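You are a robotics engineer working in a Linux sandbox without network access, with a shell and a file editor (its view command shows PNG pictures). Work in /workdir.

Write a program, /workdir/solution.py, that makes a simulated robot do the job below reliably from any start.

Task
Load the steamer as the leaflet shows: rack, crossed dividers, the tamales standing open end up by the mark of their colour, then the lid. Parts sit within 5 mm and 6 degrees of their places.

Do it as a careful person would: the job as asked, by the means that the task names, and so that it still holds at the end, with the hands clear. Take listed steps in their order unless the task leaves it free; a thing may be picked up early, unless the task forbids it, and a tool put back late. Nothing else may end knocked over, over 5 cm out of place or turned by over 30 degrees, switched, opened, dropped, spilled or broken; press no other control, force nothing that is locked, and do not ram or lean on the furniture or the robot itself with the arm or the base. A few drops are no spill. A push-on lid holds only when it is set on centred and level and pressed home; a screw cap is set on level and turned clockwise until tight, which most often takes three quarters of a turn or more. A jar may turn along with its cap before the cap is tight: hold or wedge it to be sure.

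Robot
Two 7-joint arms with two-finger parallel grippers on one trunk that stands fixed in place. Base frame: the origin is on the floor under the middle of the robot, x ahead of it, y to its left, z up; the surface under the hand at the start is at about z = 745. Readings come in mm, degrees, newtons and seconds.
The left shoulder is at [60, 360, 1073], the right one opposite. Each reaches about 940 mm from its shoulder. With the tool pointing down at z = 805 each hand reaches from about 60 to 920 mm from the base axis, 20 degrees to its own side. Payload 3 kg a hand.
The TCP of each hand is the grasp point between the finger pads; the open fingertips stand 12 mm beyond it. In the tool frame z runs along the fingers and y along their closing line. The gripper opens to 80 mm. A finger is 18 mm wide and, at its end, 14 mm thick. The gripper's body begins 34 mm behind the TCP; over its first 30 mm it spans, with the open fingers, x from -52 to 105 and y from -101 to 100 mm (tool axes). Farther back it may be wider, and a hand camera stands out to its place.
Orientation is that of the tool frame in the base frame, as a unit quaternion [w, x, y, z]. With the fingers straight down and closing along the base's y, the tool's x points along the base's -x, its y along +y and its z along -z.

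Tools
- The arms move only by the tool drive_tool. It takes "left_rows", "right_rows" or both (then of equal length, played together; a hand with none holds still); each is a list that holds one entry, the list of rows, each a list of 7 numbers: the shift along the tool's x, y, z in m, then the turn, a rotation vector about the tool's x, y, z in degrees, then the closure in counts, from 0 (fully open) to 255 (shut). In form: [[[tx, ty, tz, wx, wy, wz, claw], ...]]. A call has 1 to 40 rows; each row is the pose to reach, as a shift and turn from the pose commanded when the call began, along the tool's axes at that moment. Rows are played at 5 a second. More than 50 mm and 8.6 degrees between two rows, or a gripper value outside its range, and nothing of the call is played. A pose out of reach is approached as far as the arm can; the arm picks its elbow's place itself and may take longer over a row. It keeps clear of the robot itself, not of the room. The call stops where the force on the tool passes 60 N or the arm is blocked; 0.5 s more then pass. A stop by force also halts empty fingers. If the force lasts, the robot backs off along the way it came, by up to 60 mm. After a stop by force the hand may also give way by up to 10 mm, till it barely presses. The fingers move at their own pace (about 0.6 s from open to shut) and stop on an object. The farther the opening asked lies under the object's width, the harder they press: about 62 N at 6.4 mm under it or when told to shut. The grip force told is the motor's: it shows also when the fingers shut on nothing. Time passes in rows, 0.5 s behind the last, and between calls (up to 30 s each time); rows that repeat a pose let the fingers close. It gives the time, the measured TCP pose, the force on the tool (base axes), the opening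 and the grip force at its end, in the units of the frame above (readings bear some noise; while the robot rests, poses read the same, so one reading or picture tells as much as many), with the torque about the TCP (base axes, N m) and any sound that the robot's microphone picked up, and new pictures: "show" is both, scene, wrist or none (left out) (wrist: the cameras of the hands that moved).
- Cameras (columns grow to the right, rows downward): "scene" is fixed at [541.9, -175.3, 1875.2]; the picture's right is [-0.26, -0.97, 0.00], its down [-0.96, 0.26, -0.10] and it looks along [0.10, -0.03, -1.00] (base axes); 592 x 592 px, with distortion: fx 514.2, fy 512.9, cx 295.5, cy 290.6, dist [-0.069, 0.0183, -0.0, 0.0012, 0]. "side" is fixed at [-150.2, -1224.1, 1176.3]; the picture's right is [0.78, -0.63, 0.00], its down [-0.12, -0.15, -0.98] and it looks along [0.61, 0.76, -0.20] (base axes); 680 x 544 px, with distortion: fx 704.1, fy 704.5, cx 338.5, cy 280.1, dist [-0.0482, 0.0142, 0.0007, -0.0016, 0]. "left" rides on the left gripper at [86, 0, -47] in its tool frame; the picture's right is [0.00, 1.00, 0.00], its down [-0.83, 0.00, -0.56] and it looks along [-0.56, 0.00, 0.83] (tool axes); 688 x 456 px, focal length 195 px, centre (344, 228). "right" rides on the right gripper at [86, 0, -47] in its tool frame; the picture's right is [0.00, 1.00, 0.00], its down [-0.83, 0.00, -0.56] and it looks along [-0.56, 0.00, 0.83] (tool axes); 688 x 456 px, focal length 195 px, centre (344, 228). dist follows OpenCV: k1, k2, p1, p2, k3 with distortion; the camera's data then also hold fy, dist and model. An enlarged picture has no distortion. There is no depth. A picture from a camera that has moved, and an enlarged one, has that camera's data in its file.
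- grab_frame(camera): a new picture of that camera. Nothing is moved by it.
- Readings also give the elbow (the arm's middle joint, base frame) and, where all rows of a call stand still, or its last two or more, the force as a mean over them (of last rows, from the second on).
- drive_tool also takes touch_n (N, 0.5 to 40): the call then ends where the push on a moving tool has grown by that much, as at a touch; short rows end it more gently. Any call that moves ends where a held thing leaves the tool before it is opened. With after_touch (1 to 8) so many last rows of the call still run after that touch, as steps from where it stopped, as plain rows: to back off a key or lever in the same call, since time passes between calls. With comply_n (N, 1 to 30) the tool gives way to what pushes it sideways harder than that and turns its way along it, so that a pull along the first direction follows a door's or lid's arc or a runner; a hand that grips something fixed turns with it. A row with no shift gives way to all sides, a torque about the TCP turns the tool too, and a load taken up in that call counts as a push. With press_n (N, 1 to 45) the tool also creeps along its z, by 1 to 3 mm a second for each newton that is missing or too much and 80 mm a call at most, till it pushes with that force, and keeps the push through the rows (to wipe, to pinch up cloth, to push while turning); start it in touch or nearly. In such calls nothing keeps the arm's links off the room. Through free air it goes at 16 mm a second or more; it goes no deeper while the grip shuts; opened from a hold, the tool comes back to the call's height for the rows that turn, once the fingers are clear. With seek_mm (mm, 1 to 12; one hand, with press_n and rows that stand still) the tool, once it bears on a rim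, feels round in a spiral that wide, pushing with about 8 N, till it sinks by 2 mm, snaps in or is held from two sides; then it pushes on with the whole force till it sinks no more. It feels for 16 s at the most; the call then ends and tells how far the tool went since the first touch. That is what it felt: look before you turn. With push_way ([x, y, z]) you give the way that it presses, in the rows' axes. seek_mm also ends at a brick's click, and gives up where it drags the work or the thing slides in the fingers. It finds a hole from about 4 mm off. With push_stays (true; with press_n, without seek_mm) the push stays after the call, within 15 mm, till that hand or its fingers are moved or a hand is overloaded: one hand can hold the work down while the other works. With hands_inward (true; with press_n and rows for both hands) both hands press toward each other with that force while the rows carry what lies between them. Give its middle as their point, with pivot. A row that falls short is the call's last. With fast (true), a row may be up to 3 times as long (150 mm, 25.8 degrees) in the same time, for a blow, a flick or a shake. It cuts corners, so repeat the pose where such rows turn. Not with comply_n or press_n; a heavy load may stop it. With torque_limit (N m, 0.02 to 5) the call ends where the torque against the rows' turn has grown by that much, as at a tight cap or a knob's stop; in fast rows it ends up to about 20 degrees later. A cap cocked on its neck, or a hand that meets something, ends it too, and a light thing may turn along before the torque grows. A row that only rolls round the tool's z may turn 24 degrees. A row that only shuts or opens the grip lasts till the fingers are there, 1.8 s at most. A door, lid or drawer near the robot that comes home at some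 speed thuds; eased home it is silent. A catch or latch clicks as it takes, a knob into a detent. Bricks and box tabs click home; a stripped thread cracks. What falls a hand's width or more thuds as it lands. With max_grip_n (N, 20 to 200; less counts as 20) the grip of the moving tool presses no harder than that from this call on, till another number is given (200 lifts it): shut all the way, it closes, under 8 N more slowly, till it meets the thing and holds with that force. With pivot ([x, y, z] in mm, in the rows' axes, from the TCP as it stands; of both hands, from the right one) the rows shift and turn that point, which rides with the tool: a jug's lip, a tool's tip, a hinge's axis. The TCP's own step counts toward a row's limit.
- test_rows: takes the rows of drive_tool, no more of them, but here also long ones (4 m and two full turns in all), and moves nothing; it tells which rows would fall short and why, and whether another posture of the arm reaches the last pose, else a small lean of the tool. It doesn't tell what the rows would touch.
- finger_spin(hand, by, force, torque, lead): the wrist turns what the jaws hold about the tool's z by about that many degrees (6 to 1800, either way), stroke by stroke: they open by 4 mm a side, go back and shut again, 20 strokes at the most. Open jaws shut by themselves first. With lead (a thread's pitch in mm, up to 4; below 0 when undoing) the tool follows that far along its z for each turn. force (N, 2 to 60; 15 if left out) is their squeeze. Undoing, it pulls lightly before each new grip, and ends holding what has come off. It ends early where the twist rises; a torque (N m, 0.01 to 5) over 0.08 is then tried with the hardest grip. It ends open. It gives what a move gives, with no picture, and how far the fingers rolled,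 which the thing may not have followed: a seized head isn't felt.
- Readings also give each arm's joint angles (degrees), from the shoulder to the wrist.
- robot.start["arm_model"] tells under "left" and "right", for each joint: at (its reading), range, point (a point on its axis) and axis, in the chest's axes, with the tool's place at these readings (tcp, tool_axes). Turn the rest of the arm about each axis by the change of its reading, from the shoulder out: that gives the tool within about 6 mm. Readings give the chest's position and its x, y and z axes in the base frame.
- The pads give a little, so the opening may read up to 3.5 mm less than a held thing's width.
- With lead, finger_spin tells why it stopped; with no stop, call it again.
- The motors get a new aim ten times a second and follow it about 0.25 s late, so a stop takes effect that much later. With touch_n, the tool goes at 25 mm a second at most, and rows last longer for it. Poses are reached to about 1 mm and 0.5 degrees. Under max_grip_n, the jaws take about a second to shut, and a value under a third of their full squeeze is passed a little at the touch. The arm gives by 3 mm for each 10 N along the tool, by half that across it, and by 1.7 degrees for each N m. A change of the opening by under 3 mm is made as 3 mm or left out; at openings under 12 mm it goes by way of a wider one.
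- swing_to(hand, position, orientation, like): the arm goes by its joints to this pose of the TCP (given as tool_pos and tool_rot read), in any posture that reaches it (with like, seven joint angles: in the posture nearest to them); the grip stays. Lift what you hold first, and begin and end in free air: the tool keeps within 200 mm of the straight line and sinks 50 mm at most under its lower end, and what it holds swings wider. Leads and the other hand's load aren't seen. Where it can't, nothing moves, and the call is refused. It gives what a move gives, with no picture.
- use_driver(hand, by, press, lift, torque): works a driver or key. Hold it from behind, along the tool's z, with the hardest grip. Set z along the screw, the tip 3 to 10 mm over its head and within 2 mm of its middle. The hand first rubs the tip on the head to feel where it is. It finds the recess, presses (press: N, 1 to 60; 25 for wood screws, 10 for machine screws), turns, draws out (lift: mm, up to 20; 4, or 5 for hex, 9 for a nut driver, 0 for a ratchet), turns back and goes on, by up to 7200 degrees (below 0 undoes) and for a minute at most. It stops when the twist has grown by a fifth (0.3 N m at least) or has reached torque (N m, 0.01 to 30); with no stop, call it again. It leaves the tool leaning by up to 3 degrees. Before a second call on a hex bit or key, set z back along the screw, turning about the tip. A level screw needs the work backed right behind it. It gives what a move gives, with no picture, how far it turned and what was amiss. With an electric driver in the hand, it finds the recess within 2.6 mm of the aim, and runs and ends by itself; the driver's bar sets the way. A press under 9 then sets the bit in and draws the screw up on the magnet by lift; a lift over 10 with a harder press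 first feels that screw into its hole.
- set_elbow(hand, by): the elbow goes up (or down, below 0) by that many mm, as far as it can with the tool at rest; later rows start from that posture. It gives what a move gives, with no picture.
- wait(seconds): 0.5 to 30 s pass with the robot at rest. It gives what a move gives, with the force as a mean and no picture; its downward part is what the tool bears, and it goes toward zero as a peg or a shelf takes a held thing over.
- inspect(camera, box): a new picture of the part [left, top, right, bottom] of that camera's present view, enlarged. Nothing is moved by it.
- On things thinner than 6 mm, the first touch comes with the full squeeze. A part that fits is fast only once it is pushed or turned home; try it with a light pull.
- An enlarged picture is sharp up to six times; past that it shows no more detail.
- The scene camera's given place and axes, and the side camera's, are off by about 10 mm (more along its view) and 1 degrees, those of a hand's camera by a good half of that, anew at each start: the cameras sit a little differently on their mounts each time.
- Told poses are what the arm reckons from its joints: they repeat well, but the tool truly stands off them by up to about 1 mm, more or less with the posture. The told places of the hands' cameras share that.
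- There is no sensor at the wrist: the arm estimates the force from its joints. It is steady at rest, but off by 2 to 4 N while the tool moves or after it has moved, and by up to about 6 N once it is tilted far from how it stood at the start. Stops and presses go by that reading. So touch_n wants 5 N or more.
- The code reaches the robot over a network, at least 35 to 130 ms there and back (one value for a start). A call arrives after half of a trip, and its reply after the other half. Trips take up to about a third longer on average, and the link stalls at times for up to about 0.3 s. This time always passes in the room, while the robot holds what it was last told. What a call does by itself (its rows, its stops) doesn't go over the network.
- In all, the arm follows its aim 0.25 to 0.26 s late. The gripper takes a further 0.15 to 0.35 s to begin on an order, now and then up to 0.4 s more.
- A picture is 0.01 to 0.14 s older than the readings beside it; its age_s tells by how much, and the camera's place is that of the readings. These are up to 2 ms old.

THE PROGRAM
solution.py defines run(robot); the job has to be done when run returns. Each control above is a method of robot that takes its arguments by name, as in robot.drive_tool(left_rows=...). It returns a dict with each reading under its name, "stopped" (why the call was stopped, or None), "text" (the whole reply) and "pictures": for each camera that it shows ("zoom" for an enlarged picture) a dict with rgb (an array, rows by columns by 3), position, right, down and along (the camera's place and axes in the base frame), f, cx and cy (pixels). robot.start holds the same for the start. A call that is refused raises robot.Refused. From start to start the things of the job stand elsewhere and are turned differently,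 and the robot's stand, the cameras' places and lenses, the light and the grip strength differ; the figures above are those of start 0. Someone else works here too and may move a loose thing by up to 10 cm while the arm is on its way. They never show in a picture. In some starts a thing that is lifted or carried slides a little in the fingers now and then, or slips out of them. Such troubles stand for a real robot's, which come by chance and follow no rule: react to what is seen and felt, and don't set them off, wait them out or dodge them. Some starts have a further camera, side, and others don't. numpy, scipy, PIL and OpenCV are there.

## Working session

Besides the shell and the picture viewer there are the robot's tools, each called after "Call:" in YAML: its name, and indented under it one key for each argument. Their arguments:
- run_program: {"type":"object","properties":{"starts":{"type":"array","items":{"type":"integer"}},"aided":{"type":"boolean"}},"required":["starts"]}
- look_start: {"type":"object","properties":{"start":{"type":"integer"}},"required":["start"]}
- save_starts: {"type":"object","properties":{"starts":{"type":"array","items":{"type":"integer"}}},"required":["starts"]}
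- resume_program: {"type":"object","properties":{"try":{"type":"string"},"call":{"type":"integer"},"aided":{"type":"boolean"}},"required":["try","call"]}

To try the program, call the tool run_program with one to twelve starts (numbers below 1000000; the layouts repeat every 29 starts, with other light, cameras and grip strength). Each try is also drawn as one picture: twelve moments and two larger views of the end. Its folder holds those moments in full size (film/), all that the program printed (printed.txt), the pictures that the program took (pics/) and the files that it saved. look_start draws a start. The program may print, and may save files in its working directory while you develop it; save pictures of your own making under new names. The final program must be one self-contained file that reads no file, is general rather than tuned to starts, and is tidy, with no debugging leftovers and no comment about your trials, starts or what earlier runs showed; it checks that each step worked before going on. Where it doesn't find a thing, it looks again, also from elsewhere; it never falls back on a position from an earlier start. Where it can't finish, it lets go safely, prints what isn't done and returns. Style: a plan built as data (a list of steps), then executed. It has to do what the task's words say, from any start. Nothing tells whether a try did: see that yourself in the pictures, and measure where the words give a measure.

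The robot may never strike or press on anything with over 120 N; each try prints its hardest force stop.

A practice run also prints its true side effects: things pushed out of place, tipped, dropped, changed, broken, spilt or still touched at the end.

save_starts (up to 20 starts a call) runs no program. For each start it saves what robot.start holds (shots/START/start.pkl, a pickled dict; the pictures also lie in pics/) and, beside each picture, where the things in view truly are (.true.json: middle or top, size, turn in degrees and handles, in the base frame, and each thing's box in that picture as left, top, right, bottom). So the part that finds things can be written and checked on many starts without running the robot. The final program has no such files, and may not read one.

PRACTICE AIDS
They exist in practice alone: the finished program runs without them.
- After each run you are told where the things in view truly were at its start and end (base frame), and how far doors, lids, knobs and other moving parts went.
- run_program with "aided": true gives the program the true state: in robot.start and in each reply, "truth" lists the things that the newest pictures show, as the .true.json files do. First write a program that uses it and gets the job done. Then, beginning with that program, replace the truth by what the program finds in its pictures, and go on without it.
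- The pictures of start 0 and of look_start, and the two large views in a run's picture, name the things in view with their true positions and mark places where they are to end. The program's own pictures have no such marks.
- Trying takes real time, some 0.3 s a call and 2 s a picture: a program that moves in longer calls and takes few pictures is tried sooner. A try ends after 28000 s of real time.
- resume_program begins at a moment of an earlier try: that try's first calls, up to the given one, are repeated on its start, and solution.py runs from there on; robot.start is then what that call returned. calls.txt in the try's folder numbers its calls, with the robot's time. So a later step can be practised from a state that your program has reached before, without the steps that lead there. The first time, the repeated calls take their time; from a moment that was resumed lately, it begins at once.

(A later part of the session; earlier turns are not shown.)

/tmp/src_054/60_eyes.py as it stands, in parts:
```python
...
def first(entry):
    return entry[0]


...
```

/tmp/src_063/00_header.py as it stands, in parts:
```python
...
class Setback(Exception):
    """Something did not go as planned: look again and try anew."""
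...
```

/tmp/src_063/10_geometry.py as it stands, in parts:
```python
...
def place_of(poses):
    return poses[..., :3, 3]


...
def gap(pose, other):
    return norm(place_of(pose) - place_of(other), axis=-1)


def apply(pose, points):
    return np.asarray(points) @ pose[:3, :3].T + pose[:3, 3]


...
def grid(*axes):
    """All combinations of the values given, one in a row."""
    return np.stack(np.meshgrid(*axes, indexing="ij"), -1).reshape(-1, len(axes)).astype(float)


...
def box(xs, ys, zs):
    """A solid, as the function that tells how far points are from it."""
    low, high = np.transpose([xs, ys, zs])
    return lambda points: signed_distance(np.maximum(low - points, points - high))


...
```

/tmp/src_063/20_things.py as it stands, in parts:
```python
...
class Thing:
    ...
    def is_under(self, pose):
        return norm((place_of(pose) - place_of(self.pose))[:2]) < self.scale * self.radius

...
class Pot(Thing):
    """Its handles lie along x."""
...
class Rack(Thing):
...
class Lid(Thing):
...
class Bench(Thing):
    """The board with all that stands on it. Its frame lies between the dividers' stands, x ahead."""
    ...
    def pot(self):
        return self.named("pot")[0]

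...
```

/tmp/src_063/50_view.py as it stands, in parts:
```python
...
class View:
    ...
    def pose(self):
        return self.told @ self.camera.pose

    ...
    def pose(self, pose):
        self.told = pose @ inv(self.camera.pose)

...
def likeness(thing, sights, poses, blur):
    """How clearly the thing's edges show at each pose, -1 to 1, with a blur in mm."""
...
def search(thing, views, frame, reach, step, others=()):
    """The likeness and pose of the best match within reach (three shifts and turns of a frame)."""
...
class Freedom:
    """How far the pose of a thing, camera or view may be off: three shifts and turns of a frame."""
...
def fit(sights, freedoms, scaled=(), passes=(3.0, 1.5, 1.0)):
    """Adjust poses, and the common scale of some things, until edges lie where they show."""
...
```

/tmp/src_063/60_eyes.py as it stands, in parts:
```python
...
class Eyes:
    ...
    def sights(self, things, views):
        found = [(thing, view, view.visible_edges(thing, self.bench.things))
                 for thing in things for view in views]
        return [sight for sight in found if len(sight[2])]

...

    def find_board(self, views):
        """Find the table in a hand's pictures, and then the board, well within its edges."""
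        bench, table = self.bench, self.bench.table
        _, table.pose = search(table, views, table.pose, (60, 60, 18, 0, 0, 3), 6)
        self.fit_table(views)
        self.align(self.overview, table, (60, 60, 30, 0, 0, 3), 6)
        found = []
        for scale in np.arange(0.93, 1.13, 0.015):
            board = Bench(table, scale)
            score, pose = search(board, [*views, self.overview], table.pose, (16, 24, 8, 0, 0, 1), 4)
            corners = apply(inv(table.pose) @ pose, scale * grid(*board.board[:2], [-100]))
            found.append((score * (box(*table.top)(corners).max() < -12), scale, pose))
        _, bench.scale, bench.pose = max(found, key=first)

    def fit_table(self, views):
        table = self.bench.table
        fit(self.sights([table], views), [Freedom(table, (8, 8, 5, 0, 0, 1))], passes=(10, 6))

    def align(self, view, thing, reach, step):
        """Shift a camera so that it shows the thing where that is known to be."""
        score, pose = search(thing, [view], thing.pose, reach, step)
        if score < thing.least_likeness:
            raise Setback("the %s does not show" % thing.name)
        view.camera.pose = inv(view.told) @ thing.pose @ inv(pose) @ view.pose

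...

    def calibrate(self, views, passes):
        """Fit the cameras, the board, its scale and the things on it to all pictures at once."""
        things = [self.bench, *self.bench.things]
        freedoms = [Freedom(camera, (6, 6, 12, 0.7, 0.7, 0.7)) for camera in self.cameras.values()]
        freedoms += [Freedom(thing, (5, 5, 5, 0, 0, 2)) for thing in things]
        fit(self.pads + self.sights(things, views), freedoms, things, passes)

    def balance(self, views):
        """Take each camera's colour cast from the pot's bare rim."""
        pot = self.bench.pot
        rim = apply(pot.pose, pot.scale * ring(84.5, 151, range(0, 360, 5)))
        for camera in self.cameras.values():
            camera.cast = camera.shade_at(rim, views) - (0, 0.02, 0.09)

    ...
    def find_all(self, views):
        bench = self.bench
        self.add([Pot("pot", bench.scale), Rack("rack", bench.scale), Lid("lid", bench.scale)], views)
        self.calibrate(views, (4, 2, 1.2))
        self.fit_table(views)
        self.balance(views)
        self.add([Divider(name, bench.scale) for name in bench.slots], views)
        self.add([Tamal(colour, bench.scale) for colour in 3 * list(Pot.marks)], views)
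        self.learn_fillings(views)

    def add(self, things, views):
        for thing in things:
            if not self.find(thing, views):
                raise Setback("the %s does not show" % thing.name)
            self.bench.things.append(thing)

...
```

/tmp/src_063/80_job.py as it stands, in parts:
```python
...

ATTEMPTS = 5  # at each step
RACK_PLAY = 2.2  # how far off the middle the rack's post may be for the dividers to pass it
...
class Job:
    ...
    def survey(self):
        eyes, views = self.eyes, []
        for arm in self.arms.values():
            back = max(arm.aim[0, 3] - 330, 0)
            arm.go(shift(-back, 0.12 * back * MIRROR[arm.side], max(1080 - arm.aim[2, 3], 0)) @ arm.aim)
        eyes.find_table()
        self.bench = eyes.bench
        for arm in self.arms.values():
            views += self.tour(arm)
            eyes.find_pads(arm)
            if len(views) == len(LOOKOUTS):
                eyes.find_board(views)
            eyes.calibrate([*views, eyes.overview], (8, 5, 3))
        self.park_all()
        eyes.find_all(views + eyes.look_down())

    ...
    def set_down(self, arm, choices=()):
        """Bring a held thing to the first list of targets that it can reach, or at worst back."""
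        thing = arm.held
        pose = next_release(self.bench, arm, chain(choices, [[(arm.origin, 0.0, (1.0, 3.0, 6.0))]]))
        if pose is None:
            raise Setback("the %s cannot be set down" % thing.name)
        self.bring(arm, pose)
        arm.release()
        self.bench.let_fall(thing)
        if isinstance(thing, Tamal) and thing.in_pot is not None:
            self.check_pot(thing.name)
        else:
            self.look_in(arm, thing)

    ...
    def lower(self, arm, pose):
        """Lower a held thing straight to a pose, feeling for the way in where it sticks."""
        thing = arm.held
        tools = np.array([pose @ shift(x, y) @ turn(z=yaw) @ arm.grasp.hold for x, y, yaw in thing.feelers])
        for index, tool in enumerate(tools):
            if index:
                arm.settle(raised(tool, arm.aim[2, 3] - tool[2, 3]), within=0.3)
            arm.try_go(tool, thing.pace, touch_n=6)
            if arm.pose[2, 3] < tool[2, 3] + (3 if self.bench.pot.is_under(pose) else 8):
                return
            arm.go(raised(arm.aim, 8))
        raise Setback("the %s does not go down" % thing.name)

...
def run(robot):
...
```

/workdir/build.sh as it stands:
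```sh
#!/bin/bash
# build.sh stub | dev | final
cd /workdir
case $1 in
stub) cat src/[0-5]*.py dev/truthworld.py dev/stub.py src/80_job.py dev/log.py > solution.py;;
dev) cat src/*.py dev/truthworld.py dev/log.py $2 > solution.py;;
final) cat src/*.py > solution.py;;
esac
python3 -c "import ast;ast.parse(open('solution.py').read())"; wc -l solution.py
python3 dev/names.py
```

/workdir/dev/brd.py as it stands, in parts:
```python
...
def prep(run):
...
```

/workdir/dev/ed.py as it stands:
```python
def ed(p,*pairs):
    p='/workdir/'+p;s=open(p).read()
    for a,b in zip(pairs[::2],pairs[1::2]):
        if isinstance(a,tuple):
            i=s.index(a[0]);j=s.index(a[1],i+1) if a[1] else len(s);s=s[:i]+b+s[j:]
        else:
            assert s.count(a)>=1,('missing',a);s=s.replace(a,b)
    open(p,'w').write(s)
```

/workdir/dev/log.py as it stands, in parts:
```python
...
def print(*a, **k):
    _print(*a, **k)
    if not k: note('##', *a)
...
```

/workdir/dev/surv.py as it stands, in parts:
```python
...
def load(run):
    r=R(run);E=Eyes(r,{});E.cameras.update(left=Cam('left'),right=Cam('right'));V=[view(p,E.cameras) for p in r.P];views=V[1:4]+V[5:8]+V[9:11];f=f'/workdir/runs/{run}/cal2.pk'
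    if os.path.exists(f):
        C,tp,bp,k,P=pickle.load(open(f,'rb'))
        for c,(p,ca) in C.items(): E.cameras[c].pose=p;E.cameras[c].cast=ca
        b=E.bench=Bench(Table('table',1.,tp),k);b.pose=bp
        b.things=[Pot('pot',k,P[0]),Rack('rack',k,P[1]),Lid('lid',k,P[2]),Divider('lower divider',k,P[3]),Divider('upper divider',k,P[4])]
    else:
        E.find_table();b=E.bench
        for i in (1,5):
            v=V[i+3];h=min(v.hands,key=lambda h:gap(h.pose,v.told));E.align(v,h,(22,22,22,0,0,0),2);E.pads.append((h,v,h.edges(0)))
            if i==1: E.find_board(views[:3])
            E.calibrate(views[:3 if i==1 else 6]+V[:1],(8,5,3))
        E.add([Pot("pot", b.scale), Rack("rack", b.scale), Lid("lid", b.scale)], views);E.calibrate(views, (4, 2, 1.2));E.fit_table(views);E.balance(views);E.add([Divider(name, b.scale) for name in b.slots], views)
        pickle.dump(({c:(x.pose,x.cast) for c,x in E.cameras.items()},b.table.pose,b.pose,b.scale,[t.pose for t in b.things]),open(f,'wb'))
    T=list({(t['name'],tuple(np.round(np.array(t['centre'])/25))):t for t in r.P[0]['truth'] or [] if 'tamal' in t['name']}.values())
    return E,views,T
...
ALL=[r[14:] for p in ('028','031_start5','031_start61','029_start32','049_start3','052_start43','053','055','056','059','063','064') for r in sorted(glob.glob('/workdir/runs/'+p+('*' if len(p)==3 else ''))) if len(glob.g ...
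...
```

```bash
cd /workdir/dev && cat > brd3.py <<'E'
from brd import *
def two(run):
    E,V,views,c,k=prep(run);b=E.bench;table=b.table;W=views[:3];t0=time.process_time()
    _, table.pose = search(table, W, table.pose, (60, 60, 18, 0, 0, 3), 6);E.fit_table(W);E.align(E.overview, table, (60, 60, 30, 0, 0, 3), 6)
    fit(E.pads+E.sights([table],views),[Freedom(x,(6, 6, 12, 0.7, 0.7, 0.7)) for x in E.cameras.values()]+[Freedom(table,(8,8,5,0,0,1))],passes=(10,6,3))
    o='%s k%.3f %s t%.2f'%(run[9:],k,apply(inv(table.pose),c-[0,0,46.5*k]).round(),likeness(table,E.sights([table],views),table.pose[None],1)[0])
    F=[]
    for scale in np.arange(0.93, 1.13, 0.015):
        board = Bench(table, scale)
        F.append((*search(board, views, table.pose, (12, 16, 4, 0, 0, 1), 4),scale))
    g=max((f for f in F if abs(f[2]-k)<.016),key=first);w=max((f for f in F if abs(f[2]-k)>.03),key=first)
    o+=' good %.2f bad %.2f'%(g[0],w[0]);C={n:x.pose for n,x in E.cameras.items()}
    for _,b.pose,b.scale in (g,w):
        for n,x in E.cameras.items(): x.pose=C[n]
        E.calibrate(views,(8,5,3));o+=' | %.3f %.2f'%(b.scale,likeness(b,E.sights([b],views),b.pose[None],.6)[0])
    return o+' %.0fs'%(time.process_time()-t0)
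from multiprocessing import Pool
for r in Pool(2).imap(two,sys.argv[1:] or ALL): print(r,flush=True)
E
export OMP_NUM_THREADS=1; time timeout 570 python3 brd3.py | sed -E 's/ +/ /g;s/good //;s/bad //' | paste - -
```

```text
29 k1.000 [ 1. 0. -0.] t0.49 0.36 0.27 | 0.998 0.41 | 0.962 0.28 5s	30 k1.006 [ 1. 1. -0.] t0.57 0.41 0.30 | 1.004 0.43 | 0.966 0.31 5s
36 k1.078 [ 5. 3. -0.] t0.49 0.33 0.29 | 1.067 0.37 | 1.125 0.38 5s	39 k1.052 [4. 3. 1.] t0.42 0.41 0.31 | 1.053 0.44 | 1.118 0.41 5s
45 k1.025 [ 3. 0. -0.] t0.53 0.42 0.29 | 1.024 0.45 | 0.985 0.32 5s	47 k1.066 [6. 1. 8.] t0.54 0.36 0.35 | 1.061 0.43 | 1.119 0.40 5s
48 k1.008 [ 0. -1. -0.] t0.49 0.35 0.23 | 1.006 0.39 | 0.980 0.24 4s	50 k0.991 [-1. 3. -1.] t0.57 0.43 0.30 | 0.989 0.45 | 0.953 0.31 4s
51 k1.012 [-1. 3. -0.] t0.52 0.37 0.26 | 1.014 0.40 | 0.967 0.27 5s	52 k1.035 [3. 0. 1.] t0.52 0.34 0.26 | 1.033 0.39 | 1.091 0.29 5s
53 k0.999 [ 0. -1. 8.] t0.49 0.36 0.27 | 0.996 0.44 | 0.966 0.29 5s	57 k1.005 [2. 3. 1.] t0.54 0.42 0.29 | 1.005 0.48 | 0.988 0.35 5s
5 k1.011 [1. 1. 6.] t0.51 0.38 0.29 | 1.008 0.40 | 0.965 0.31 5s	61 k1.029 [ 0. -6. -1.] t0.50 0.32 0.26 | 1.029 0.39 | 0.991 0.30 5s
32 k1.029 [-3. -4. 7.] t0.52 0.33 0.27 | 1.023 0.36 | 0.989 0.29 5s	3 k1.029 [-2. -2. 5.] t0.54 0.36 0.29 | 1.027 0.43 | 0.996 0.33 5s
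43 k1.050 [4. 3. 6.] t0.47 0.37 0.32 | 1.050 0.43 | 1.116 0.41 5s	34 k1.011 [2. 0. 0.] t0.48 0.35 0.25 | 1.011 0.40 | 0.967 0.28 5s
39 k1.052 [ 1. 10. 14.] t0.37 0.28 0.24 | 1.053 0.43 | 1.058 0.37 5s	58 k1.000 [ 2. 2. -0.] t0.56 0.39 0.29 | 0.999 0.44 | 0.961 0.30 5s
7 k1.078 [ 1. 5. 13.] t0.40 0.25 0.24 | 1.067 0.36 | 1.124 0.36 5s	201 k1.070 [6. 2. 8.] t0.52 0.30 0.29 | 1.066 0.33 | 1.126 0.37 5s
202 k1.005 [ 1. 1. -0.] t0.52 0.44 0.29 | 1.005 0.46 | 0.987 0.36 5s	204 k1.006 [1. 2. 1.] t0.52 0.39 0.28 | 1.004 0.42 | 0.963 0.29 5s
205 k1.033 [3. 5. 1.] t0.50 0.35 0.27 | 1.034 0.40 | 1.106 0.41 5s	206 k1.029 [-2. -4. 7.] t0.56 0.37 0.29 | 1.025 0.43 | 0.983 0.31 5s
207 k0.997 [-1. 2. 3.] t0.52 0.42 0.29 | 0.994 0.46 | 0.956 0.30 5s	208 k1.011 [1. 2. 1.] t0.45 0.43 0.32 | 1.013 0.45 | 0.979 0.33 5s
202 k1.005 [1. 2. 0.] t0.53 0.42 0.29 | 1.005 0.46 | 0.986 0.35 5s	204 k1.006 [0. 2. 1.] t0.51 0.39 0.28 | 1.004 0.43 | 0.962 0.29 5s
210 k1.078 [5. 0. 6.] t0.55 0.31 0.30 | 1.064 0.36 | 1.124 0.37 5s	213 k1.052 [ 1. 11. 17.] t0.42 0.27 0.26 | 1.055 0.34 | 1.098 0.32 5s
231 k1.005 [ 0. 2. -0.] t0.47 0.47 0.31 | 1.005 0.50 | 0.968 0.32 5s	233 k1.006 [ 0. 0. -1.] t0.49 0.43 0.29 | 1.006 0.46 | 0.966 0.31 5s
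231 k1.005 [-0. 1. -1.] t0.46 0.47 0.30 | 1.005 0.49 | 0.966 0.32 5s	242 k1.052 [3. 2. 6.] t0.47 0.38 0.29 | 1.051 0.42 | 1.117 0.41 5s
248 k1.025 [4. 1. 1.] t0.55 0.44 0.30 | 1.026 0.46 | 1.001 0.33 5s	250 k1.066 [4. 1. 7.] t0.51 0.34 0.33 | 1.065 0.41 | 1.120 0.37 5s
261 k1.000 [ 1. 4. -0.] t0.51 0.38 0.28 | 1.000 0.44 | 0.965 0.30 5s	263 k1.037 [2. 0. 6.] t0.56 0.32 0.26 | 1.034 0.38 | 1.006 0.27 5s
264 k1.029 [-0. -4. 5.] t0.49 0.35 0.29 | 1.027 0.41 | 1.106 0.35 5s	267 k1.057 [4. 1. 0.] t0.52 0.39 0.34 | 1.055 0.41 | 1.120 0.41 5s
269 k1.045 [3. 5. 9.] t0.47 0.29 0.26 | 1.043 0.37 | 1.121 0.29 5s	285 k0.999 [2. 1. 0.] t0.54 0.42 0.29 | 0.997 0.46 | 0.964 0.31 5s
real	2m9.597s
user	4m10.471s
sys	0m3.166s
```

```bash
cd /workdir && python3 - <<'E'
import sys;sys.path.insert(0,'dev')
from ed import ed
ed('src/60_eyes.py',('    def find_board(self, views):','    def fit_table'),'''    def place_table(self, views):
        """Find the table in a hand's pictures, and let the camera overhead agree with them."""
        table = self.bench.table
        _, table.pose = search(table, views, table.pose, (60, 60, 18, 0, 0, 3), 6)
        self.fit_table(views)
        self.align(self.overview, table, (60, 60, 30, 0, 0, 3), 6)
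        self.bench.pose = table.pose

    def boards(self, views):
        """Unlike scales and poses that the board may have, well within the table; the likeliest first."""
        table, found = self.bench.table, []
        for scale in np.arange(0.93, 1.13, 0.015):
            board = Bench(table, scale)
            score, pose = search(board, views, table.pose, (16, 24, 16, 0, 0, 1), 4)
            corners = apply(inv(table.pose) @ pose, scale * grid(*board.board[:2], [-100]))
            found.append((score * (box(*table.top)(corners).max() < -12), scale, pose))
        while found:
            _, scale, pose = max(found, key=first)
            yield scale, pose
            found = [other for other in found if abs(other[1] - scale) > 0.02]

    def find_board(self, views):
        """Find the board, which gives the scale of all things: the pot has to bear that out."""
        bench = self.bench
        self.calibrate([bench.table], views, (10, 6, 3), scaled=False)
        known = {camera: camera.pose for camera in self.cameras.values()}
        for bench.scale, bench.pose in self.boards(views):
            self.calibrate([bench], views, (8, 5, 3))
            with suppress(Setback):
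                self.add([Pot("pot", bench.scale), Rack("rack", bench.scale), Lid("lid", bench.scale)], views)
                self.calibrate([bench, *bench.things], views, (4, 2, 1.2))
                if likeness(bench.pot, self.sights([bench.pot], views), bench.pot.pose[None], 0)[0] > 0.48:
                    return self.fit_table(views)
            bench.things = []
            for camera, pose in known.items():
                camera.pose = pose
        raise Setback("the board with pot, rack and lid does not show")

''',('    def calibrate(self','    def balance'),'''    def calibrate(self, things, views, passes, scaled=True):
        """Fit the cameras, the things and their common scale to all pictures at once."""
        freedoms = [Freedom(camera, (6, 6, 12, 0.7, 0.7, 0.7)) for camera in self.cameras.values()]
        freedoms += [Freedom(thing, (5, 5, 5, 0, 0, 2)) for thing in things]
        fit(self.pads + self.sights(things, views), freedoms, things if scaled else (), passes)

''',('        self.add([Pot("pot", bench.scale), Rack("rack", bench.scale), Lid("lid", bench.scale)], views)\n        self.calibrate(views, (4','        self.balance(views)'),'''        self.find_board(views)
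''')
ed('src/80_job.py','''                eyes.find_board(views)
            eyes.calibrate([*views, eyes.overview], (8, 5, 3))
''','''                eyes.place_table(views)
''')
ed('dev/surv.py',('            if i==1: E.find_board','E.balance(views)'),'''            if i==1: E.place_table(views[:3])
        E.find_board(views);''',"cal2.pk","cal3.pk")
E
grep -n "def find_all" -A10 src/60_eyes.py
cd dev; cat > brd4.py <<'E'
from brd import *
def two(run):
    E,V,views,c,k=prep(run);b=E.bench;t0=time.process_time();E.place_table(views[:3]);n=[];B=E.boards
    def boards(v):
        for x in B(v): n.append('%.2f'%x[0]);yield x
    E.boards=boards
    try: E.find_board(views)
    except Setback as e: return run+str(e)+str(n)
    T={t['name']:t for t in V[9].p['truth']+V[10].p['truth']};e=lambda t,P,k:(place_of(P)+[0,0,k*t.height/2]-T['steamer '+t.name]['centre']).round(1)
    o='%s %s %.3f %.2f %s'%(run[9:],len(n),b.scale,likeness(b.pot,E.sights([b.pot],views),b.pot.pose[None],0)[0],e(b.pot,b.pot.pose,b.scale));f=f'/workdir/runs/{run}/cal2.pk'
    if os.path.exists(f): C,tp,bp,k2,P=pickle.load(open(f,'rb'));o+=' d %.3f %.1f t%.0f'%(b.scale-k2,gap(P[0],b.pot.pose),gap(tp,b.table.pose))
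    return o
from multiprocessing import Pool
for r in Pool(2).imap(two,sys.argv[1:] or ALL): print(r,flush=True)
E
export OMP_NUM_THREADS=1; time timeout 570 python3 brd4.py | sed -E 's/ +/ /g' | paste - -
```

```text
129:    def find_all(self, views):
130-        bench = self.bench
131-        self.find_board(views)
132-        self.balance(views)
133-        self.add([Divider(name, bench.scale) for name in bench.slots], views)
134-        self.add([Tamal(colour, bench.scale) for colour in 3 * list(Pot.marks)], views)
135-        self.learn_fillings(views)
136-
137-    def add(self, things, views):
138-        for thing in things:
139-            if not self.find(thing, views):
29 1 0.997 0.63 [-0.2 0.7 0.5] d 0.000 0.1 t0	30 1 1.003 0.61 [-0.5 0. -0.5] d 0.000 0.2 t0
36 1 1.065 0.65 [-0.9 -0.1 -0.2] d -0.000 1.0 t0	39 1 1.051 0.62 [-0.8 0.4 0.2] d -0.000 0.1 t0
45 1 1.022 0.63 [-1. 1.4 0.4] d -0.000 0.2 t0	47 1 1.062 0.63 [-1. -0.3 0.5] d -0.000 0.3 t0
48 1 1.005 0.64 [-0.4 1. 0.3] d 0.000 0.2 t0	50 1 0.987 0.64 [-0.1 0.1 1. ] d 0.000 0.2 t0
51 1 1.012 0.63 [ 0.1 -0.8 -0.8] d 0.000 0.2 t0	52 1 1.031 0.59 [-1.2 -1.5 -0.7] d 0.000 0.9 t0
53 2 0.995 0.65 [-0.5 0.4 0.6] d -0.000 0.1 t0	57 1 1.004 0.62 [-2.1 -0.1 -0.9] d 0.000 0.1 t0
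5 1 1.010 0.63 [-0.7 1.4 -0.2] d -0.000 0.7 t0	61 1 1.026 0.63 [-1. -0.2 0.1] d 0.000 0.1 t0
32 1 1.025 0.64 [-0.4 -0.3 0.7] d 0.000 1.0 t0	3 1 1.026 0.64 [-0.3 -0.7 -0. ] d -0.000 0.3 t0
43 1 1.050 0.64 [-0.4 0.2 -0. ] d -0.000 0.2 t0	34 1 1.009 0.63 [-0.7 -0.3 0.2] d -0.000 0.1 t0
39 1 1.051 0.62 [-0.6 0.2 0.1] d -0.000 0.2 t0	58 1 0.997 0.63 [-0.9 0.2 0.5] d 0.000 0.2 t0
7 1 1.064 0.58 [-0.4 -1.6 0.4] d -0.000 0.0 t6	201 1 1.066 0.63 [-1.3 0.9 0.4] d -0.000 0.3 t0
202 1 1.003 0.59 [-0.6 1. 0.1] d 0.000 0.1 t0	204 1 1.003 0.61 [-0.5 0.7 0. ] d 0.000 0.3 t0
205 1 1.031 0.64 [-0.9 0.1 0.9] d -0.000 0.3 t0	206 1 1.026 0.63 [-0.7 0.4 -0.2] d 0.000 0.6 t0
207 1 0.993 0.64 [-0.6 -0.3 0.6] d 0.000 0.1 t0	208 1 1.010 0.64 [-1. -1. 0.7] d -0.000 0.3 t0
202 1 1.003 0.59 [-0.5 0.9 -0.1] d -0.000 0.3 t0	204 1 1.003 0.61 [0.1 0.5 0.4] d -0.000 0.3 t0
210 1 1.064 0.63 [-0.4 -0.2 -0.3] d -0.000 0.6 t1	213 1 1.052 0.63 [ 0.1 -0.7 0.1] d -0.000 0.1 t0
231 1 1.004 0.64 [-0.7 -0.3 -0.4]	233 1 1.004 0.62 [-1. 0.2 -0.1]
231 1 1.003 0.64 [-0.6 0.1 -0.2]	242 1 1.052 0.63 [-1.6 -0.1 -0.1]
248 1 1.023 0.60 [-1.8 0.9 -0.5]	250 1 1.065 0.63 [-0.3 -0.7 0.1]
261 1 0.998 0.62 [-0.5 0.5 0.6]	263 1 1.033 0.64 [-0.9 -0.1 0.5]
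264 1 1.027 0.65 [-0.5 0.7 0.3]	267 1 1.053 0.62 [-0.8 0.1 -0.3]
269 1 1.041 0.63 [0.1 0.5 0.5]	285 1 0.996 0.65 [-0.7 0.2 -0.3]
real	6m18.559s
user	12m17.061s
sys	0m3.452s
```

```bash
cd /workdir && sq(){ sed -E 's/ +/ /g;s/\[ /[/g;s/ q \[.*\]//' | cut -c1-170; }; awk '/== approach lid/{p=1} p' runs/064_start267/log.txt | grep -E "   held| lower |release|##" | grep -v inspect | sq; echo; grep -B12 "## stand each pink" runs/064_start261/log.txt | grep -E "held" | grep -v inspect| sq;  grep -A60 "## stand each pink" runs/064_start261/log.txt | grep -E "   held| lower " | grep -v "inspect\|divider"| sq; echo; grep -B14 -A1 "## stand each yellow" runs/064_start285/log.txt | grep -v "inspect\|match"| sq; grep -A70 "## stand each yellow" runs/064_start285/log.txt | grep "measure yellow\|==" | sq
```

```text
 held [-0.9 0.1 20.7] lid ? pot err [-1. 2.6 -0.6] lean 0.5/0 yaw 0.1
 held [-0.8 0. 21. ] lid ? pot err [-1.1 2. -0.8] lean 0.5/0 yaw 0.1
802 1178.1 r lower bring set_down [688.6 -87.2 954.3] F [-2.3 0.4 -2.9] w 31.9 32.7 stopped in row 4 (right hand): the force on the tool changed by as much as was asked; 
## ! 802 right lower bring set_down [-2.3 0.4 -2.9] ['stopped in row 4 (right hand): the force on the to']
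803 1179.1 r lower bring set_down [688.7 -87.1 962.2] F [-2. 0.7 -2.6] w 31.9 32.1
## put on the lid: the lid does not go down
 held [-0.3 0.3 24.7] lid ? pot err [-0.6 0.7 -0.6] lean 0.4/0 yaw 0.1
 held [-0.5 0.1 24.6] lid ? pot err [-0.5 1.2 -0.7] lean 0.4/0 yaw 0.1
833 1215.1 r lower bring set_down [688.9 -87.7 954.3] F [-2.1 0. 0.6] w 31.9 32.4
834 1216.9 r release set_down [688.7 -87.8 954.3] F [-2.3 0. -1. ] w 36.0 0.0
840 1222.0 r release withdraw [688.1 -88.4 1022.5] F [-3.1 1. -0.8] w 40.0 0.1
## The steamer is loaded.

 held [5.3 0.1 51.3] pink tamal err [1.9 -0.5 2. ] lean 0.4/1 inpot [-58.6 18.7 224. ] pot err [1.5 -0.7 1.7] lean 0.2/0 yaw -0.3
 held [6.2 0.1 51.3] pink tamal err [1.8 -1. 2.2] lean 0.4/1 inpot [-59.6 20.1 209.2] pot err [1.5 -0.6 1.7] lean 0.2/0 yaw -0.4
 held [6.9 0. 50.2] pink tamal err [-0.5 -0.1 3.4] lean 1.7/3 inpot [-61.1 20.7 224.5] pot err [-0.2 0. 0.7] lean 0.1/0 yaw -0.2
 held [6.7 0.1 49.9] pink tamal err [-0.8 0.9 4.1] lean 1.2/1 inpot [-60.4 20.5 210.1] pot err [-0.3 0.3 0.7] lean 0.2/0 yaw -0.2

782 1182.8 r pinch close_on take [638.1 65.4 871. ] F [0.3 1.8 -0.8] w 27.8 0.1
783 1183.5 r pinch close_on take [638.1 65.4 871. ] F [0.3 1.8 -0.8] w 27.8 0.1
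784 1184.3 r pinch close_on take [638.1 65.4 870.9] F [0.4 1.9 -0.8] w 27.8 0.1
785 1185.5 r pinch close_on take [638.1 65.4 870.9] F [0.3 1.8 -0.8] w 24.6 0.4
786 1186.7 r pinch close_on take [638.1 65.4 871. ] F [0.3 1.9 -0.8] w 31.6 0.0
787 1187.7 r pinch close_on take [638.1 65.4 870.9] F [0.2 1.8 -0.9] w 26.7 0.1
788 1188.9 r pinch close_on take [638.1 65.4 870.9] F [0.2 1.8 -1. ] w 23.8 1.8
789 1189.7 r wedge close_on take [638.3 65. 870.5] F [0.4 2. -0.8] w 24.1 2.5
790 1190.5 r wedge close_on take [638.2 65. 870.1] F [-0.1 1.5 1.1] w 24.1 2.3
791 1191.2 r wedge close_on take [638.1 65.2 869.1] F [0. 1.2 1.7] w 24.4 3.4
792 1192.0 r wedge close_on take [638.3 65.2 867.9] F [-0.1 0.8 2.6] w 24.4 4.6
793 1192.8 r wedge close_on take [638. 65.1 865.5] F [0.3 1.5 1. ] w 25.2 8.7
794 1194.5 r take [638.7 65. 900.6] F [0.2 0.6 -2.6] w 27.3 0.0
795 1195.6 r holds take [638.7 65.1 900.3] F [0.1 0.6 -2.6] w 27.3 0.1
## stand each yellow tamal by its mark: the yellow tamal has slipped out
796 1196.7 r holds withdraw look_again [638.7 65.1 900.4] F [0.2 0.6 -2.5] w 27.3 0.0
 measure yellow tamal err [-0.5 -1. 1.2] lean 0.0/0
 measure yellow tamal err [-0.7 -0.5 1. ] lean 0.1/0
== approach yellow tamal right lean 0
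 measure yellow tamal err [-0.4 -0.3 1.2] lean 0.1/0
 measure yellow tamal err [-0.5 -0.3 1.3] lean 0.1/0
 measure yellow tamal err [-0.6 -0.4 1.4] lean 0.1/0
```

```bash
cd /workdir && python3 - <<'E'
import sys;sys.path.insert(0,'dev')
from ed import ed
ed('src/80_job.py','''            if arm.pose[2, 3] < tool[2, 3] + (3 if self.bench.pot.is_under(pose) else 8):
''','''            if arm.pose[2, 3] < tool[2, 3] + slack:
''','''        thing = arm.held
        tools = np.array''','''        thing = arm.held
        slack = 3 + self.attempt / 2 if self.bench.pot.is_under(pose) else 8
        tools = np.array''','ATTEMPTS = 5','ATTEMPTS = 6')
E
./build.sh dev
```

```text
1918 solution.py
```

Call:
run_program:
  starts: [292,272,273,274,275,276]
  aided: true

```text
start 292: the program ran to its end; ended at 1111 s after 819 calls; force stops 0; side effects: none; picture: runs/065_start292/film.png
truly, at the start (base frame, mm): steamer pot middle [769.0, -107.0, 832.0], turned -83.0 degrees; steamer rack middle [827.0, 164.0, 782.0], turned -89.0 degrees; lower divider middle [825.0, 37.0, 803.0], turned 1.0 degrees; upper divider middle [832.0, -238.0, 803.0], turned 1.0 degrees; green tamal middle [679.0, -477.0, 808.0], turned -169.0 degrees; green tamal middle [632.0, -291.0, 808.0], turned -89.0 degrees; green tamal middle [689.0, 148.0, 808.0], turned -89.0 degrees; red tamal middle [702.0, -359.0, 808.0], turned -89.0 degrees; red tamal middle [691.0, 78.0, 808.0], turned -89.0 degrees; red tamal middle [619.0, 215.0, 808.0], turned -89.0 degrees; pink tamal middle [700.0, -289.0, 808.0], turned -89.0 degrees; pink tamal middle [671.0, 252.0, 808.0], turned -101.0 degrees; pink tamal middle [621.0, 146.0, 808.0], turned -89.0 degrees; yellow tamal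 middle [704.0, -429.0, 808.0], turned -89.0 degrees; yellow tamal middle [634.0, -361.0, 808.0], turned -89.0 degrees; yellow tamal middle [623.0, 76.0, 808.0], turned -89.0 degrees
truly, at the end (base frame, mm): steamer pot middle [691.0, -106.0, 832.0], turned -85.0 degrees; steamer rack middle [690.0, -106.0, 786.0], turned -85.0 degrees; lower divider middle [690.0, -104.0, 834.0], turned -85.0 degrees; upper divider middle [691.0, -105.0, 834.0], turned 5.0 degrees; green tamal middle [755.0, -120.0, 839.0], turned 179.0 degrees; green tamal middle [718.0, -166.0, 839.0], turned 178.0 degrees; green tamal middle [718.0, -129.0, 839.0], turned 119.0 degrees; red tamal middle [705.0, -39.0, 839.0], turned 1.0 degrees; red tamal middle [748.0, -79.0, 839.0], turned 70.0 degrees; red tamal middle [714.0, -77.0, 839.0], turned -70.0 degrees; pink tamal middle [664.0, -46.0, 839.0], turned 159.0 degrees; pink tamal middle [665.0, -80.0, 839.0], turned -118.0 degrees; pink tamal middle [627.0, -91.0, 839.0], turned 90.0 degrees; yellow tamal middle [676.0, -169.0, 839.0], turned -13.0 degrees; yellow tamal middle [667.0, -135.0, 839.0], turned 37.0 degrees; yellow tamal middle [634.0, -129.0, 839.0], turned -39.0 degrees
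The steamer is loaded.

start 272: the program ran to its end; ended at 1617 s after 997 calls; force stops 0; side effects: none; picture: runs/065_start272/film.png
truly, at the start (base frame, mm): steamer pot middle [740.0, -136.0, 837.0], turned -93.0 degrees; steamer rack middle [821.0, 131.0, 787.0], turned 159.0 degrees; lower divider middle [819.0, -2.0, 808.0], turned -3.0 degrees; upper divider middle [806.0, -274.0, 808.0], turned -3.0 degrees; green tamal middle [640.0, -498.0, 813.0], turned -55.0 degrees; green tamal middle [604.0, -312.0, 813.0], turned -93.0 degrees; green tamal middle [692.0, 118.0, 813.0], turned -93.0 degrees; red tamal middle [668.0, -384.0, 813.0], turned -93.0 degrees; red tamal middle [689.0, 49.0, 813.0], turned -93.0 degrees; red tamal middle [629.0, 190.0, 813.0], turned -93.0 degrees; pink tamal middle [671.0, -315.0, 813.0], turned -93.0 degrees; pink tamal middle [683.0, 226.0, 813.0], turned 97.0 degrees; pink tamal middle [625.0, 121.0, 813.0], turned -93.0 degrees; yellow tamal middle [765.0, -531.0, 804.0], turned -52.0 degrees; yellow tamal middle [601.0, -381.0, 813.0], turned -93.0 degrees; yellow tamal middle [622.0, 52.0, 813.0], turned -93.0 degrees
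truly, at the end (base frame, mm): steamer pot middle [675.0, -145.0, 837.0], turned -92.0 degrees; steamer rack middle [675.0, -145.0, 791.0], turned 117.0 degrees; lower divider middle [675.0, -146.0, 839.0], turned 89.0 degrees; upper divider middle [674.0, -146.0, 839.0], turned 178.0 degrees; green tamal middle [693.0, -206.0, 844.0], turned 153.0 degrees; green tamal middle [733.0, -167.0, 844.0], turned -42.0 degrees; green tamal middle [700.0, -172.0, 844.0], turned -86.0 degrees; red tamal middle [699.0, -83.0, 844.0], turned -55.0 degrees; red tamal middle [737.0, -125.0, 844.0], turned 63.0 degrees; red tamal middle [703.0, -120.0, 844.0], turned 174.0 degrees; pink tamal middle [656.0, -85.0, 844.0], turned 153.0 degrees; pink tamal middle [649.0, -117.0, 844.0], turned -176.0 degrees; pink tamal middle [615.0, -121.0, 844.0], turned 52.0 degrees; yellow tamal middle [702.0, -8.0, 813.0], turned 172.0 degrees; yellow tamal middle [612.0, -164.0, 844.0], turned -123.0 degrees; yellow tamal middle [652.0, -208.0, 844.0], turned 166.0 degrees
  ! 710 right cross travel bring [-0.3 -3.5 -1.4] ['heard: thud']
stand each yellow tamal by its mark: the yellow tamal has slipped out
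stand each yellow tamal by its mark: the yellow tamal has moved
stand each yellow tamal by its mark: the yellow tamal has moved
stand each yellow tamal by its mark: the yellow tamal has moved
stand each yellow tamal by its mark: the yellow tamal has moved
stand each yellow tamal by its mark: the yellow tamal has moved
Not done: stand each yellow tamal by its mark; see that all tamales stand; put on the lid; clear the hands

start 273: the program ran to its end; ended at 1026 s after 743 calls; force stops 0; side effects: none; picture: runs/065_start273/film.png
truly, at the start (base frame, mm): steamer pot middle [762.0, 10.0, 839.0], turned -87.0 degrees; steamer rack middle [823.0, 278.0, 789.0], turned -87.0 degrees; lower divider middle [826.0, 152.0, 810.0], turned 3.0 degrees; upper divider middle [843.0, -121.0, 810.0], turned 3.0 degrees; green tamal middle [659.0, -395.0, 805.0], turned 70.0 degrees; green tamal middle [646.0, -180.0, 814.0], turned -87.0 degrees; green tamal middle [687.0, 258.0, 814.0], turned -87.0 degrees; red tamal middle [717.0, -245.0, 814.0], turned -87.0 degrees; red tamal middle [691.0, 188.0, 814.0], turned -87.0 degrees; red tamal middle [616.0, 323.0, 814.0], turned -87.0 degrees; pink tamal middle [713.0, -176.0, 814.0], turned -87.0 degrees; pink tamal middle [656.0, 397.0, 805.0], turned -161.0 degrees; pink tamal middle [620.0, 254.0, 814.0], turned -87.0 degrees; yellow tamal middle [721.0, -314.0, 814.0], turned -87.0 degrees; yellow tamal middle [650.0, -249.0, 814.0], turned -87.0 degrees; yellow tamal middle [624.0, 184.0, 814.0], turned -87.0 degrees
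truly, at the end (base frame, mm): steamer pot middle [696.0, 21.0, 838.0], turned -87.0 degrees; steamer rack middle [695.0, 22.0, 792.0], turned 16.0 degrees; lower divider middle [695.0, 21.0, 840.0], turned -87.0 degrees; upper divider middle [696.0, 21.0, 840.0], turned 3.0 degrees; green tamal middle [723.0, -5.0, 845.0], turned 174.0 degrees; green tamal middle [719.0, -39.0, 845.0], turned -134.0 degrees; green tamal middle [760.0, 4.0, 845.0], turned -93.0 degrees; red tamal middle [722.0, 49.0, 845.0], turned -113.0 degrees; red tamal middle [711.0, 81.0, 845.0], turned -73.0 degrees; red tamal middle [755.0, 47.0, 845.0], turned 158.0 degrees; pink tamal middle [670.0, 82.0, 845.0], turned -33.0 degrees; pink tamal middle [668.0, 45.0, 845.0], turned 172.0 degrees; pink tamal middle [634.0, 37.0, 845.0], turned 69.0 degrees; yellow tamal middle [670.0, -7.0, 845.0], turned 58.0 degrees; yellow tamal middle [679.0, -40.0, 845.0], turned -53.0 degrees; yellow tamal middle [633.0, -5.0, 845.0], turned -44.0 degrees
The steamer is loaded.

start 274: the program ran to its end; ended at 1091 s after 788 calls; force stops 0; side effects: none; picture: runs/065_start274/film.png
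truly, at the start (base frame, mm): steamer pot middle [778.0, -200.0, 824.0], turned -91.0 degrees; steamer rack middle [857.0, 54.0, 776.0], turned -91.0 degrees; lower divider middle [851.0, -68.0, 796.0], turned -1.0 degrees; upper divider middle [846.0, -332.0, 796.0], turned -1.0 degrees; green tamal middle [658.0, -558.0, 801.0], turned -50.0 degrees; green tamal middle [651.0, -375.0, 801.0], turned -91.0 degrees; green tamal middle [724.0, 45.0, 801.0], turned -91.0 degrees; red tamal middle [715.0, -443.0, 801.0], turned -91.0 degrees; red tamal middle [723.0, -22.0, 801.0], turned -91.0 degrees; red tamal middle [660.0, 113.0, 801.0], turned -91.0 degrees; pink tamal middle [716.0, -376.0, 801.0], turned -91.0 degrees; pink tamal middle [747.0, 191.0, 792.0], turned 3.0 degrees; pink tamal middle [659.0, 46.0, 801.0], turned -91.0 degrees; yellow tamal middle [714.0, -510.0, 801.0], turned -91.0 degrees; yellow tamal middle [650.0, -442.0, 801.0], turned -91.0 degrees; yellow tamal middle [658.0, -21.0, 801.0], turned -91.0 degrees
truly, at the end (base frame, mm): steamer pot middle [714.0, -212.0, 824.0], turned -90.0 degrees; steamer rack middle [715.0, -213.0, 779.0], turned -122.0 degrees; lower divider middle [715.0, -213.0, 826.0], turned 89.0 degrees; upper divider middle [714.0, -213.0, 826.0], turned 179.0 degrees; green tamal middle [740.0, -239.0, 831.0], turned -95.0 degrees; green tamal middle [734.0, -272.0, 831.0], turned -177.0 degrees; green tamal middle [776.0, -235.0, 831.0], turned 53.0 degrees; red tamal middle [737.0, -151.0, 831.0], turned -8.0 degrees; red tamal middle [775.0, -191.0, 831.0], turned -29.0 degrees; red tamal middle [740.0, -186.0, 831.0], turned 47.0 degrees; pink tamal middle [698.0, -152.0, 831.0], turned -117.0 degrees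; pink tamal middle [685.0, -186.0, 831.0], turned -37.0 degrees; pink tamal middle [653.0, -191.0, 831.0], turned 38.0 degrees; yellow tamal middle [654.0, -233.0, 831.0], turned 91.0 degrees; yellow tamal middle [689.0, -238.0, 831.0], turned -142.0 degrees; yellow tamal middle [694.0, -273.0, 831.0], turned 172.0 degrees
The steamer is loaded.

start 275: the program ran to its end; ended at 416 s after 247 calls; force stops 0; side effects: none; picture: runs/065_start275/film.png
truly, at the start (base frame, mm): steamer pot middle [809.0, -189.0, 843.0], turned -92.0 degrees; steamer rack middle [888.0, 64.0, 791.0], turned -94.0 degrees; lower divider middle [874.0, -65.0, 813.0], turned -4.0 degrees; upper divider middle [853.0, -344.0, 813.0], turned -4.0 degrees; green tamal middle [657.0, -598.0, 808.0], turned 61.0 degrees; green tamal middle [645.0, -377.0, 818.0], turned -94.0 degrees; green tamal middle [747.0, 61.0, 818.0], turned -94.0 degrees; red tamal middle [709.0, -453.0, 818.0], turned -94.0 degrees; red tamal middle [742.0, -9.0, 818.0], turned -94.0 degrees; red tamal middle [683.0, 137.0, 818.0], turned -94.0 degrees; pink tamal middle [714.0, -382.0, 818.0], turned -94.0 degrees; pink tamal middle [752.0, 132.0, 818.0], turned -94.0 degrees; pink tamal middle [678.0, 66.0, 818.0], turned -94.0 degrees; yellow tamal middle [704.0, -524.0, 818.0], turned -94.0 degrees; yellow tamal middle [640.0, -448.0, 818.0], turned -94.0 degrees; yellow tamal middle [673.0, -4.0, 818.0], turned -94.0 degrees
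truly, at the end (base frame, mm): steamer pot middle [721.0, -222.0, 843.0], turned -90.0 degrees; steamer rack middle [721.0, -221.0, 795.0], turned -92.0 degrees; lower divider middle [876.0, -65.0, 813.0], turned -4.0 degrees; upper divider middle [853.0, -344.0, 813.0], turned -4.0 degrees; green tamal middle [657.0, -598.0, 808.0], turned 61.0 degrees; green tamal middle [645.0, -377.0, 818.0], turned -94.0 degrees; green tamal middle [747.0, 61.0, 818.0], turned -94.0 degrees; red tamal middle [709.0, -453.0, 818.0], turned -94.0 degrees; red tamal middle [742.0, -9.0, 818.0], turned -94.0 degrees; red tamal middle [683.0, 137.0, 818.0], turned -94.0 degrees; pink tamal middle [714.0, -382.0, 818.0], turned -94.0 degrees; pink tamal middle [752.0, 132.0, 818.0], turned -94.0 degrees; pink tamal middle [678.0, 66.0, 818.0], turned -94.0 degrees; yellow tamal middle [703.0, -524.0, 818.0], turned -94.0 degrees; yellow tamal middle [640.0, -448.0, 818.0], turned -94.0 degrees; yellow tamal middle [673.0, -4.0, 818.0], turned -94.0 degrees
put in the lower divider: the lower divider has shifted in the fingers
put in the lower divider: the lower divider cannot be set down
put in the lower divider: the lower divider cannot be set down
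put in the lower divider: the lower divider cannot be set down
put in the lower divider: the lower divider cannot be set down
put in the lower divider: the lower divider cannot be set down
Not done: put in the lower divider; cross it with the upper divider; stand each green tamal by its mark; stand each red tamal by its mark; stand each pink tamal by its mark; stand each yellow tamal by its mark; see that all tamales stand; put on the lid; clear the hands

start 276: the program ran to its end; ended at 1569 s after 1124 calls; force stops 0; side effects: none; picture: runs/065_start276/film.png
truly, at the start (base frame, mm): steamer pot middle [795.0, -178.0, 841.0], turned -93.0 degrees; steamer rack middle [888.0, 85.0, 791.0], turned -93.0 degrees; lower divider middle [876.0, -43.0, 812.0], turned -3.0 degrees; upper divider middle [860.0, -318.0, 812.0], turned -3.0 degrees; green tamal middle [675.0, -525.0, 817.0], turned -91.0 degrees; green tamal middle [656.0, -355.0, 817.0], turned -93.0 degrees; green tamal middle [748.0, 80.0, 817.0], turned -93.0 degrees; red tamal middle [720.0, -429.0, 817.0], turned -93.0 degrees; red tamal middle [744.0, 10.0, 817.0], turned -93.0 degrees; red tamal middle [684.0, 154.0, 817.0], turned -93.0 degrees; pink tamal middle [724.0, -359.0, 817.0], turned -93.0 degrees; pink tamal middle [758.0, 224.0, 807.0], turned 82.0 degrees; pink tamal middle [680.0, 84.0, 817.0], turned -93.0 degrees; yellow tamal middle [716.0, -499.0, 817.0], turned -93.0 degrees; yellow tamal middle [652.0, -425.0, 817.0], turned -93.0 degrees; yellow tamal middle [676.0, 14.0, 817.0], turned -93.0 degrees
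truly, at the end (base frame, mm): steamer pot middle [729.0, -188.0, 841.0], turned -92.0 degrees; steamer rack middle [728.0, -186.0, 794.0], turned -106.0 degrees; lower divider middle [728.0, -188.0, 843.0], turned -92.0 degrees; upper divider middle [729.0, -188.0, 843.0], turned -2.0 degrees; green tamal middle [792.0, -213.0, 848.0], turned 79.0 degrees; green tamal middle [748.0, -252.0, 848.0], turned -2.0 degrees; green tamal middle [757.0, -215.0, 848.0], turned -96.0 degrees; red tamal middle [753.0, -125.0, 848.0], turned -6.0 degrees; red tamal middle [792.0, -169.0, 848.0], turned -106.0 degrees; red tamal middle [756.0, -162.0, 848.0], turned -176.0 degrees; pink tamal middle [710.0, -126.0, 848.0], turned 145.0 degrees; pink tamal middle [704.0, -161.0, 848.0], turned 38.0 degrees; pink tamal middle [665.0, -162.0, 848.0], turned 53.0 degrees; yellow tamal middle [704.0, -248.0, 848.0], turned 173.0 degrees; yellow tamal middle [702.0, -215.0, 848.0], turned 55.0 degrees; yellow tamal middle [667.0, -206.0, 848.0], turned -87.0 degrees
stand each green tamal by its mark: the green tamal has slipped out
stand each green tamal by its mark: the green tamal is not where it should be
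stand each green tamal by its mark: the green tamal has slipped out
stand each pink tamal by its mark: the pink tamal has slipped out
stand each pink tamal by its mark: the pink tamal has slipped out
stand each yellow tamal by its mark: the yellow tamal has slipped out
The steamer is loaded.
```

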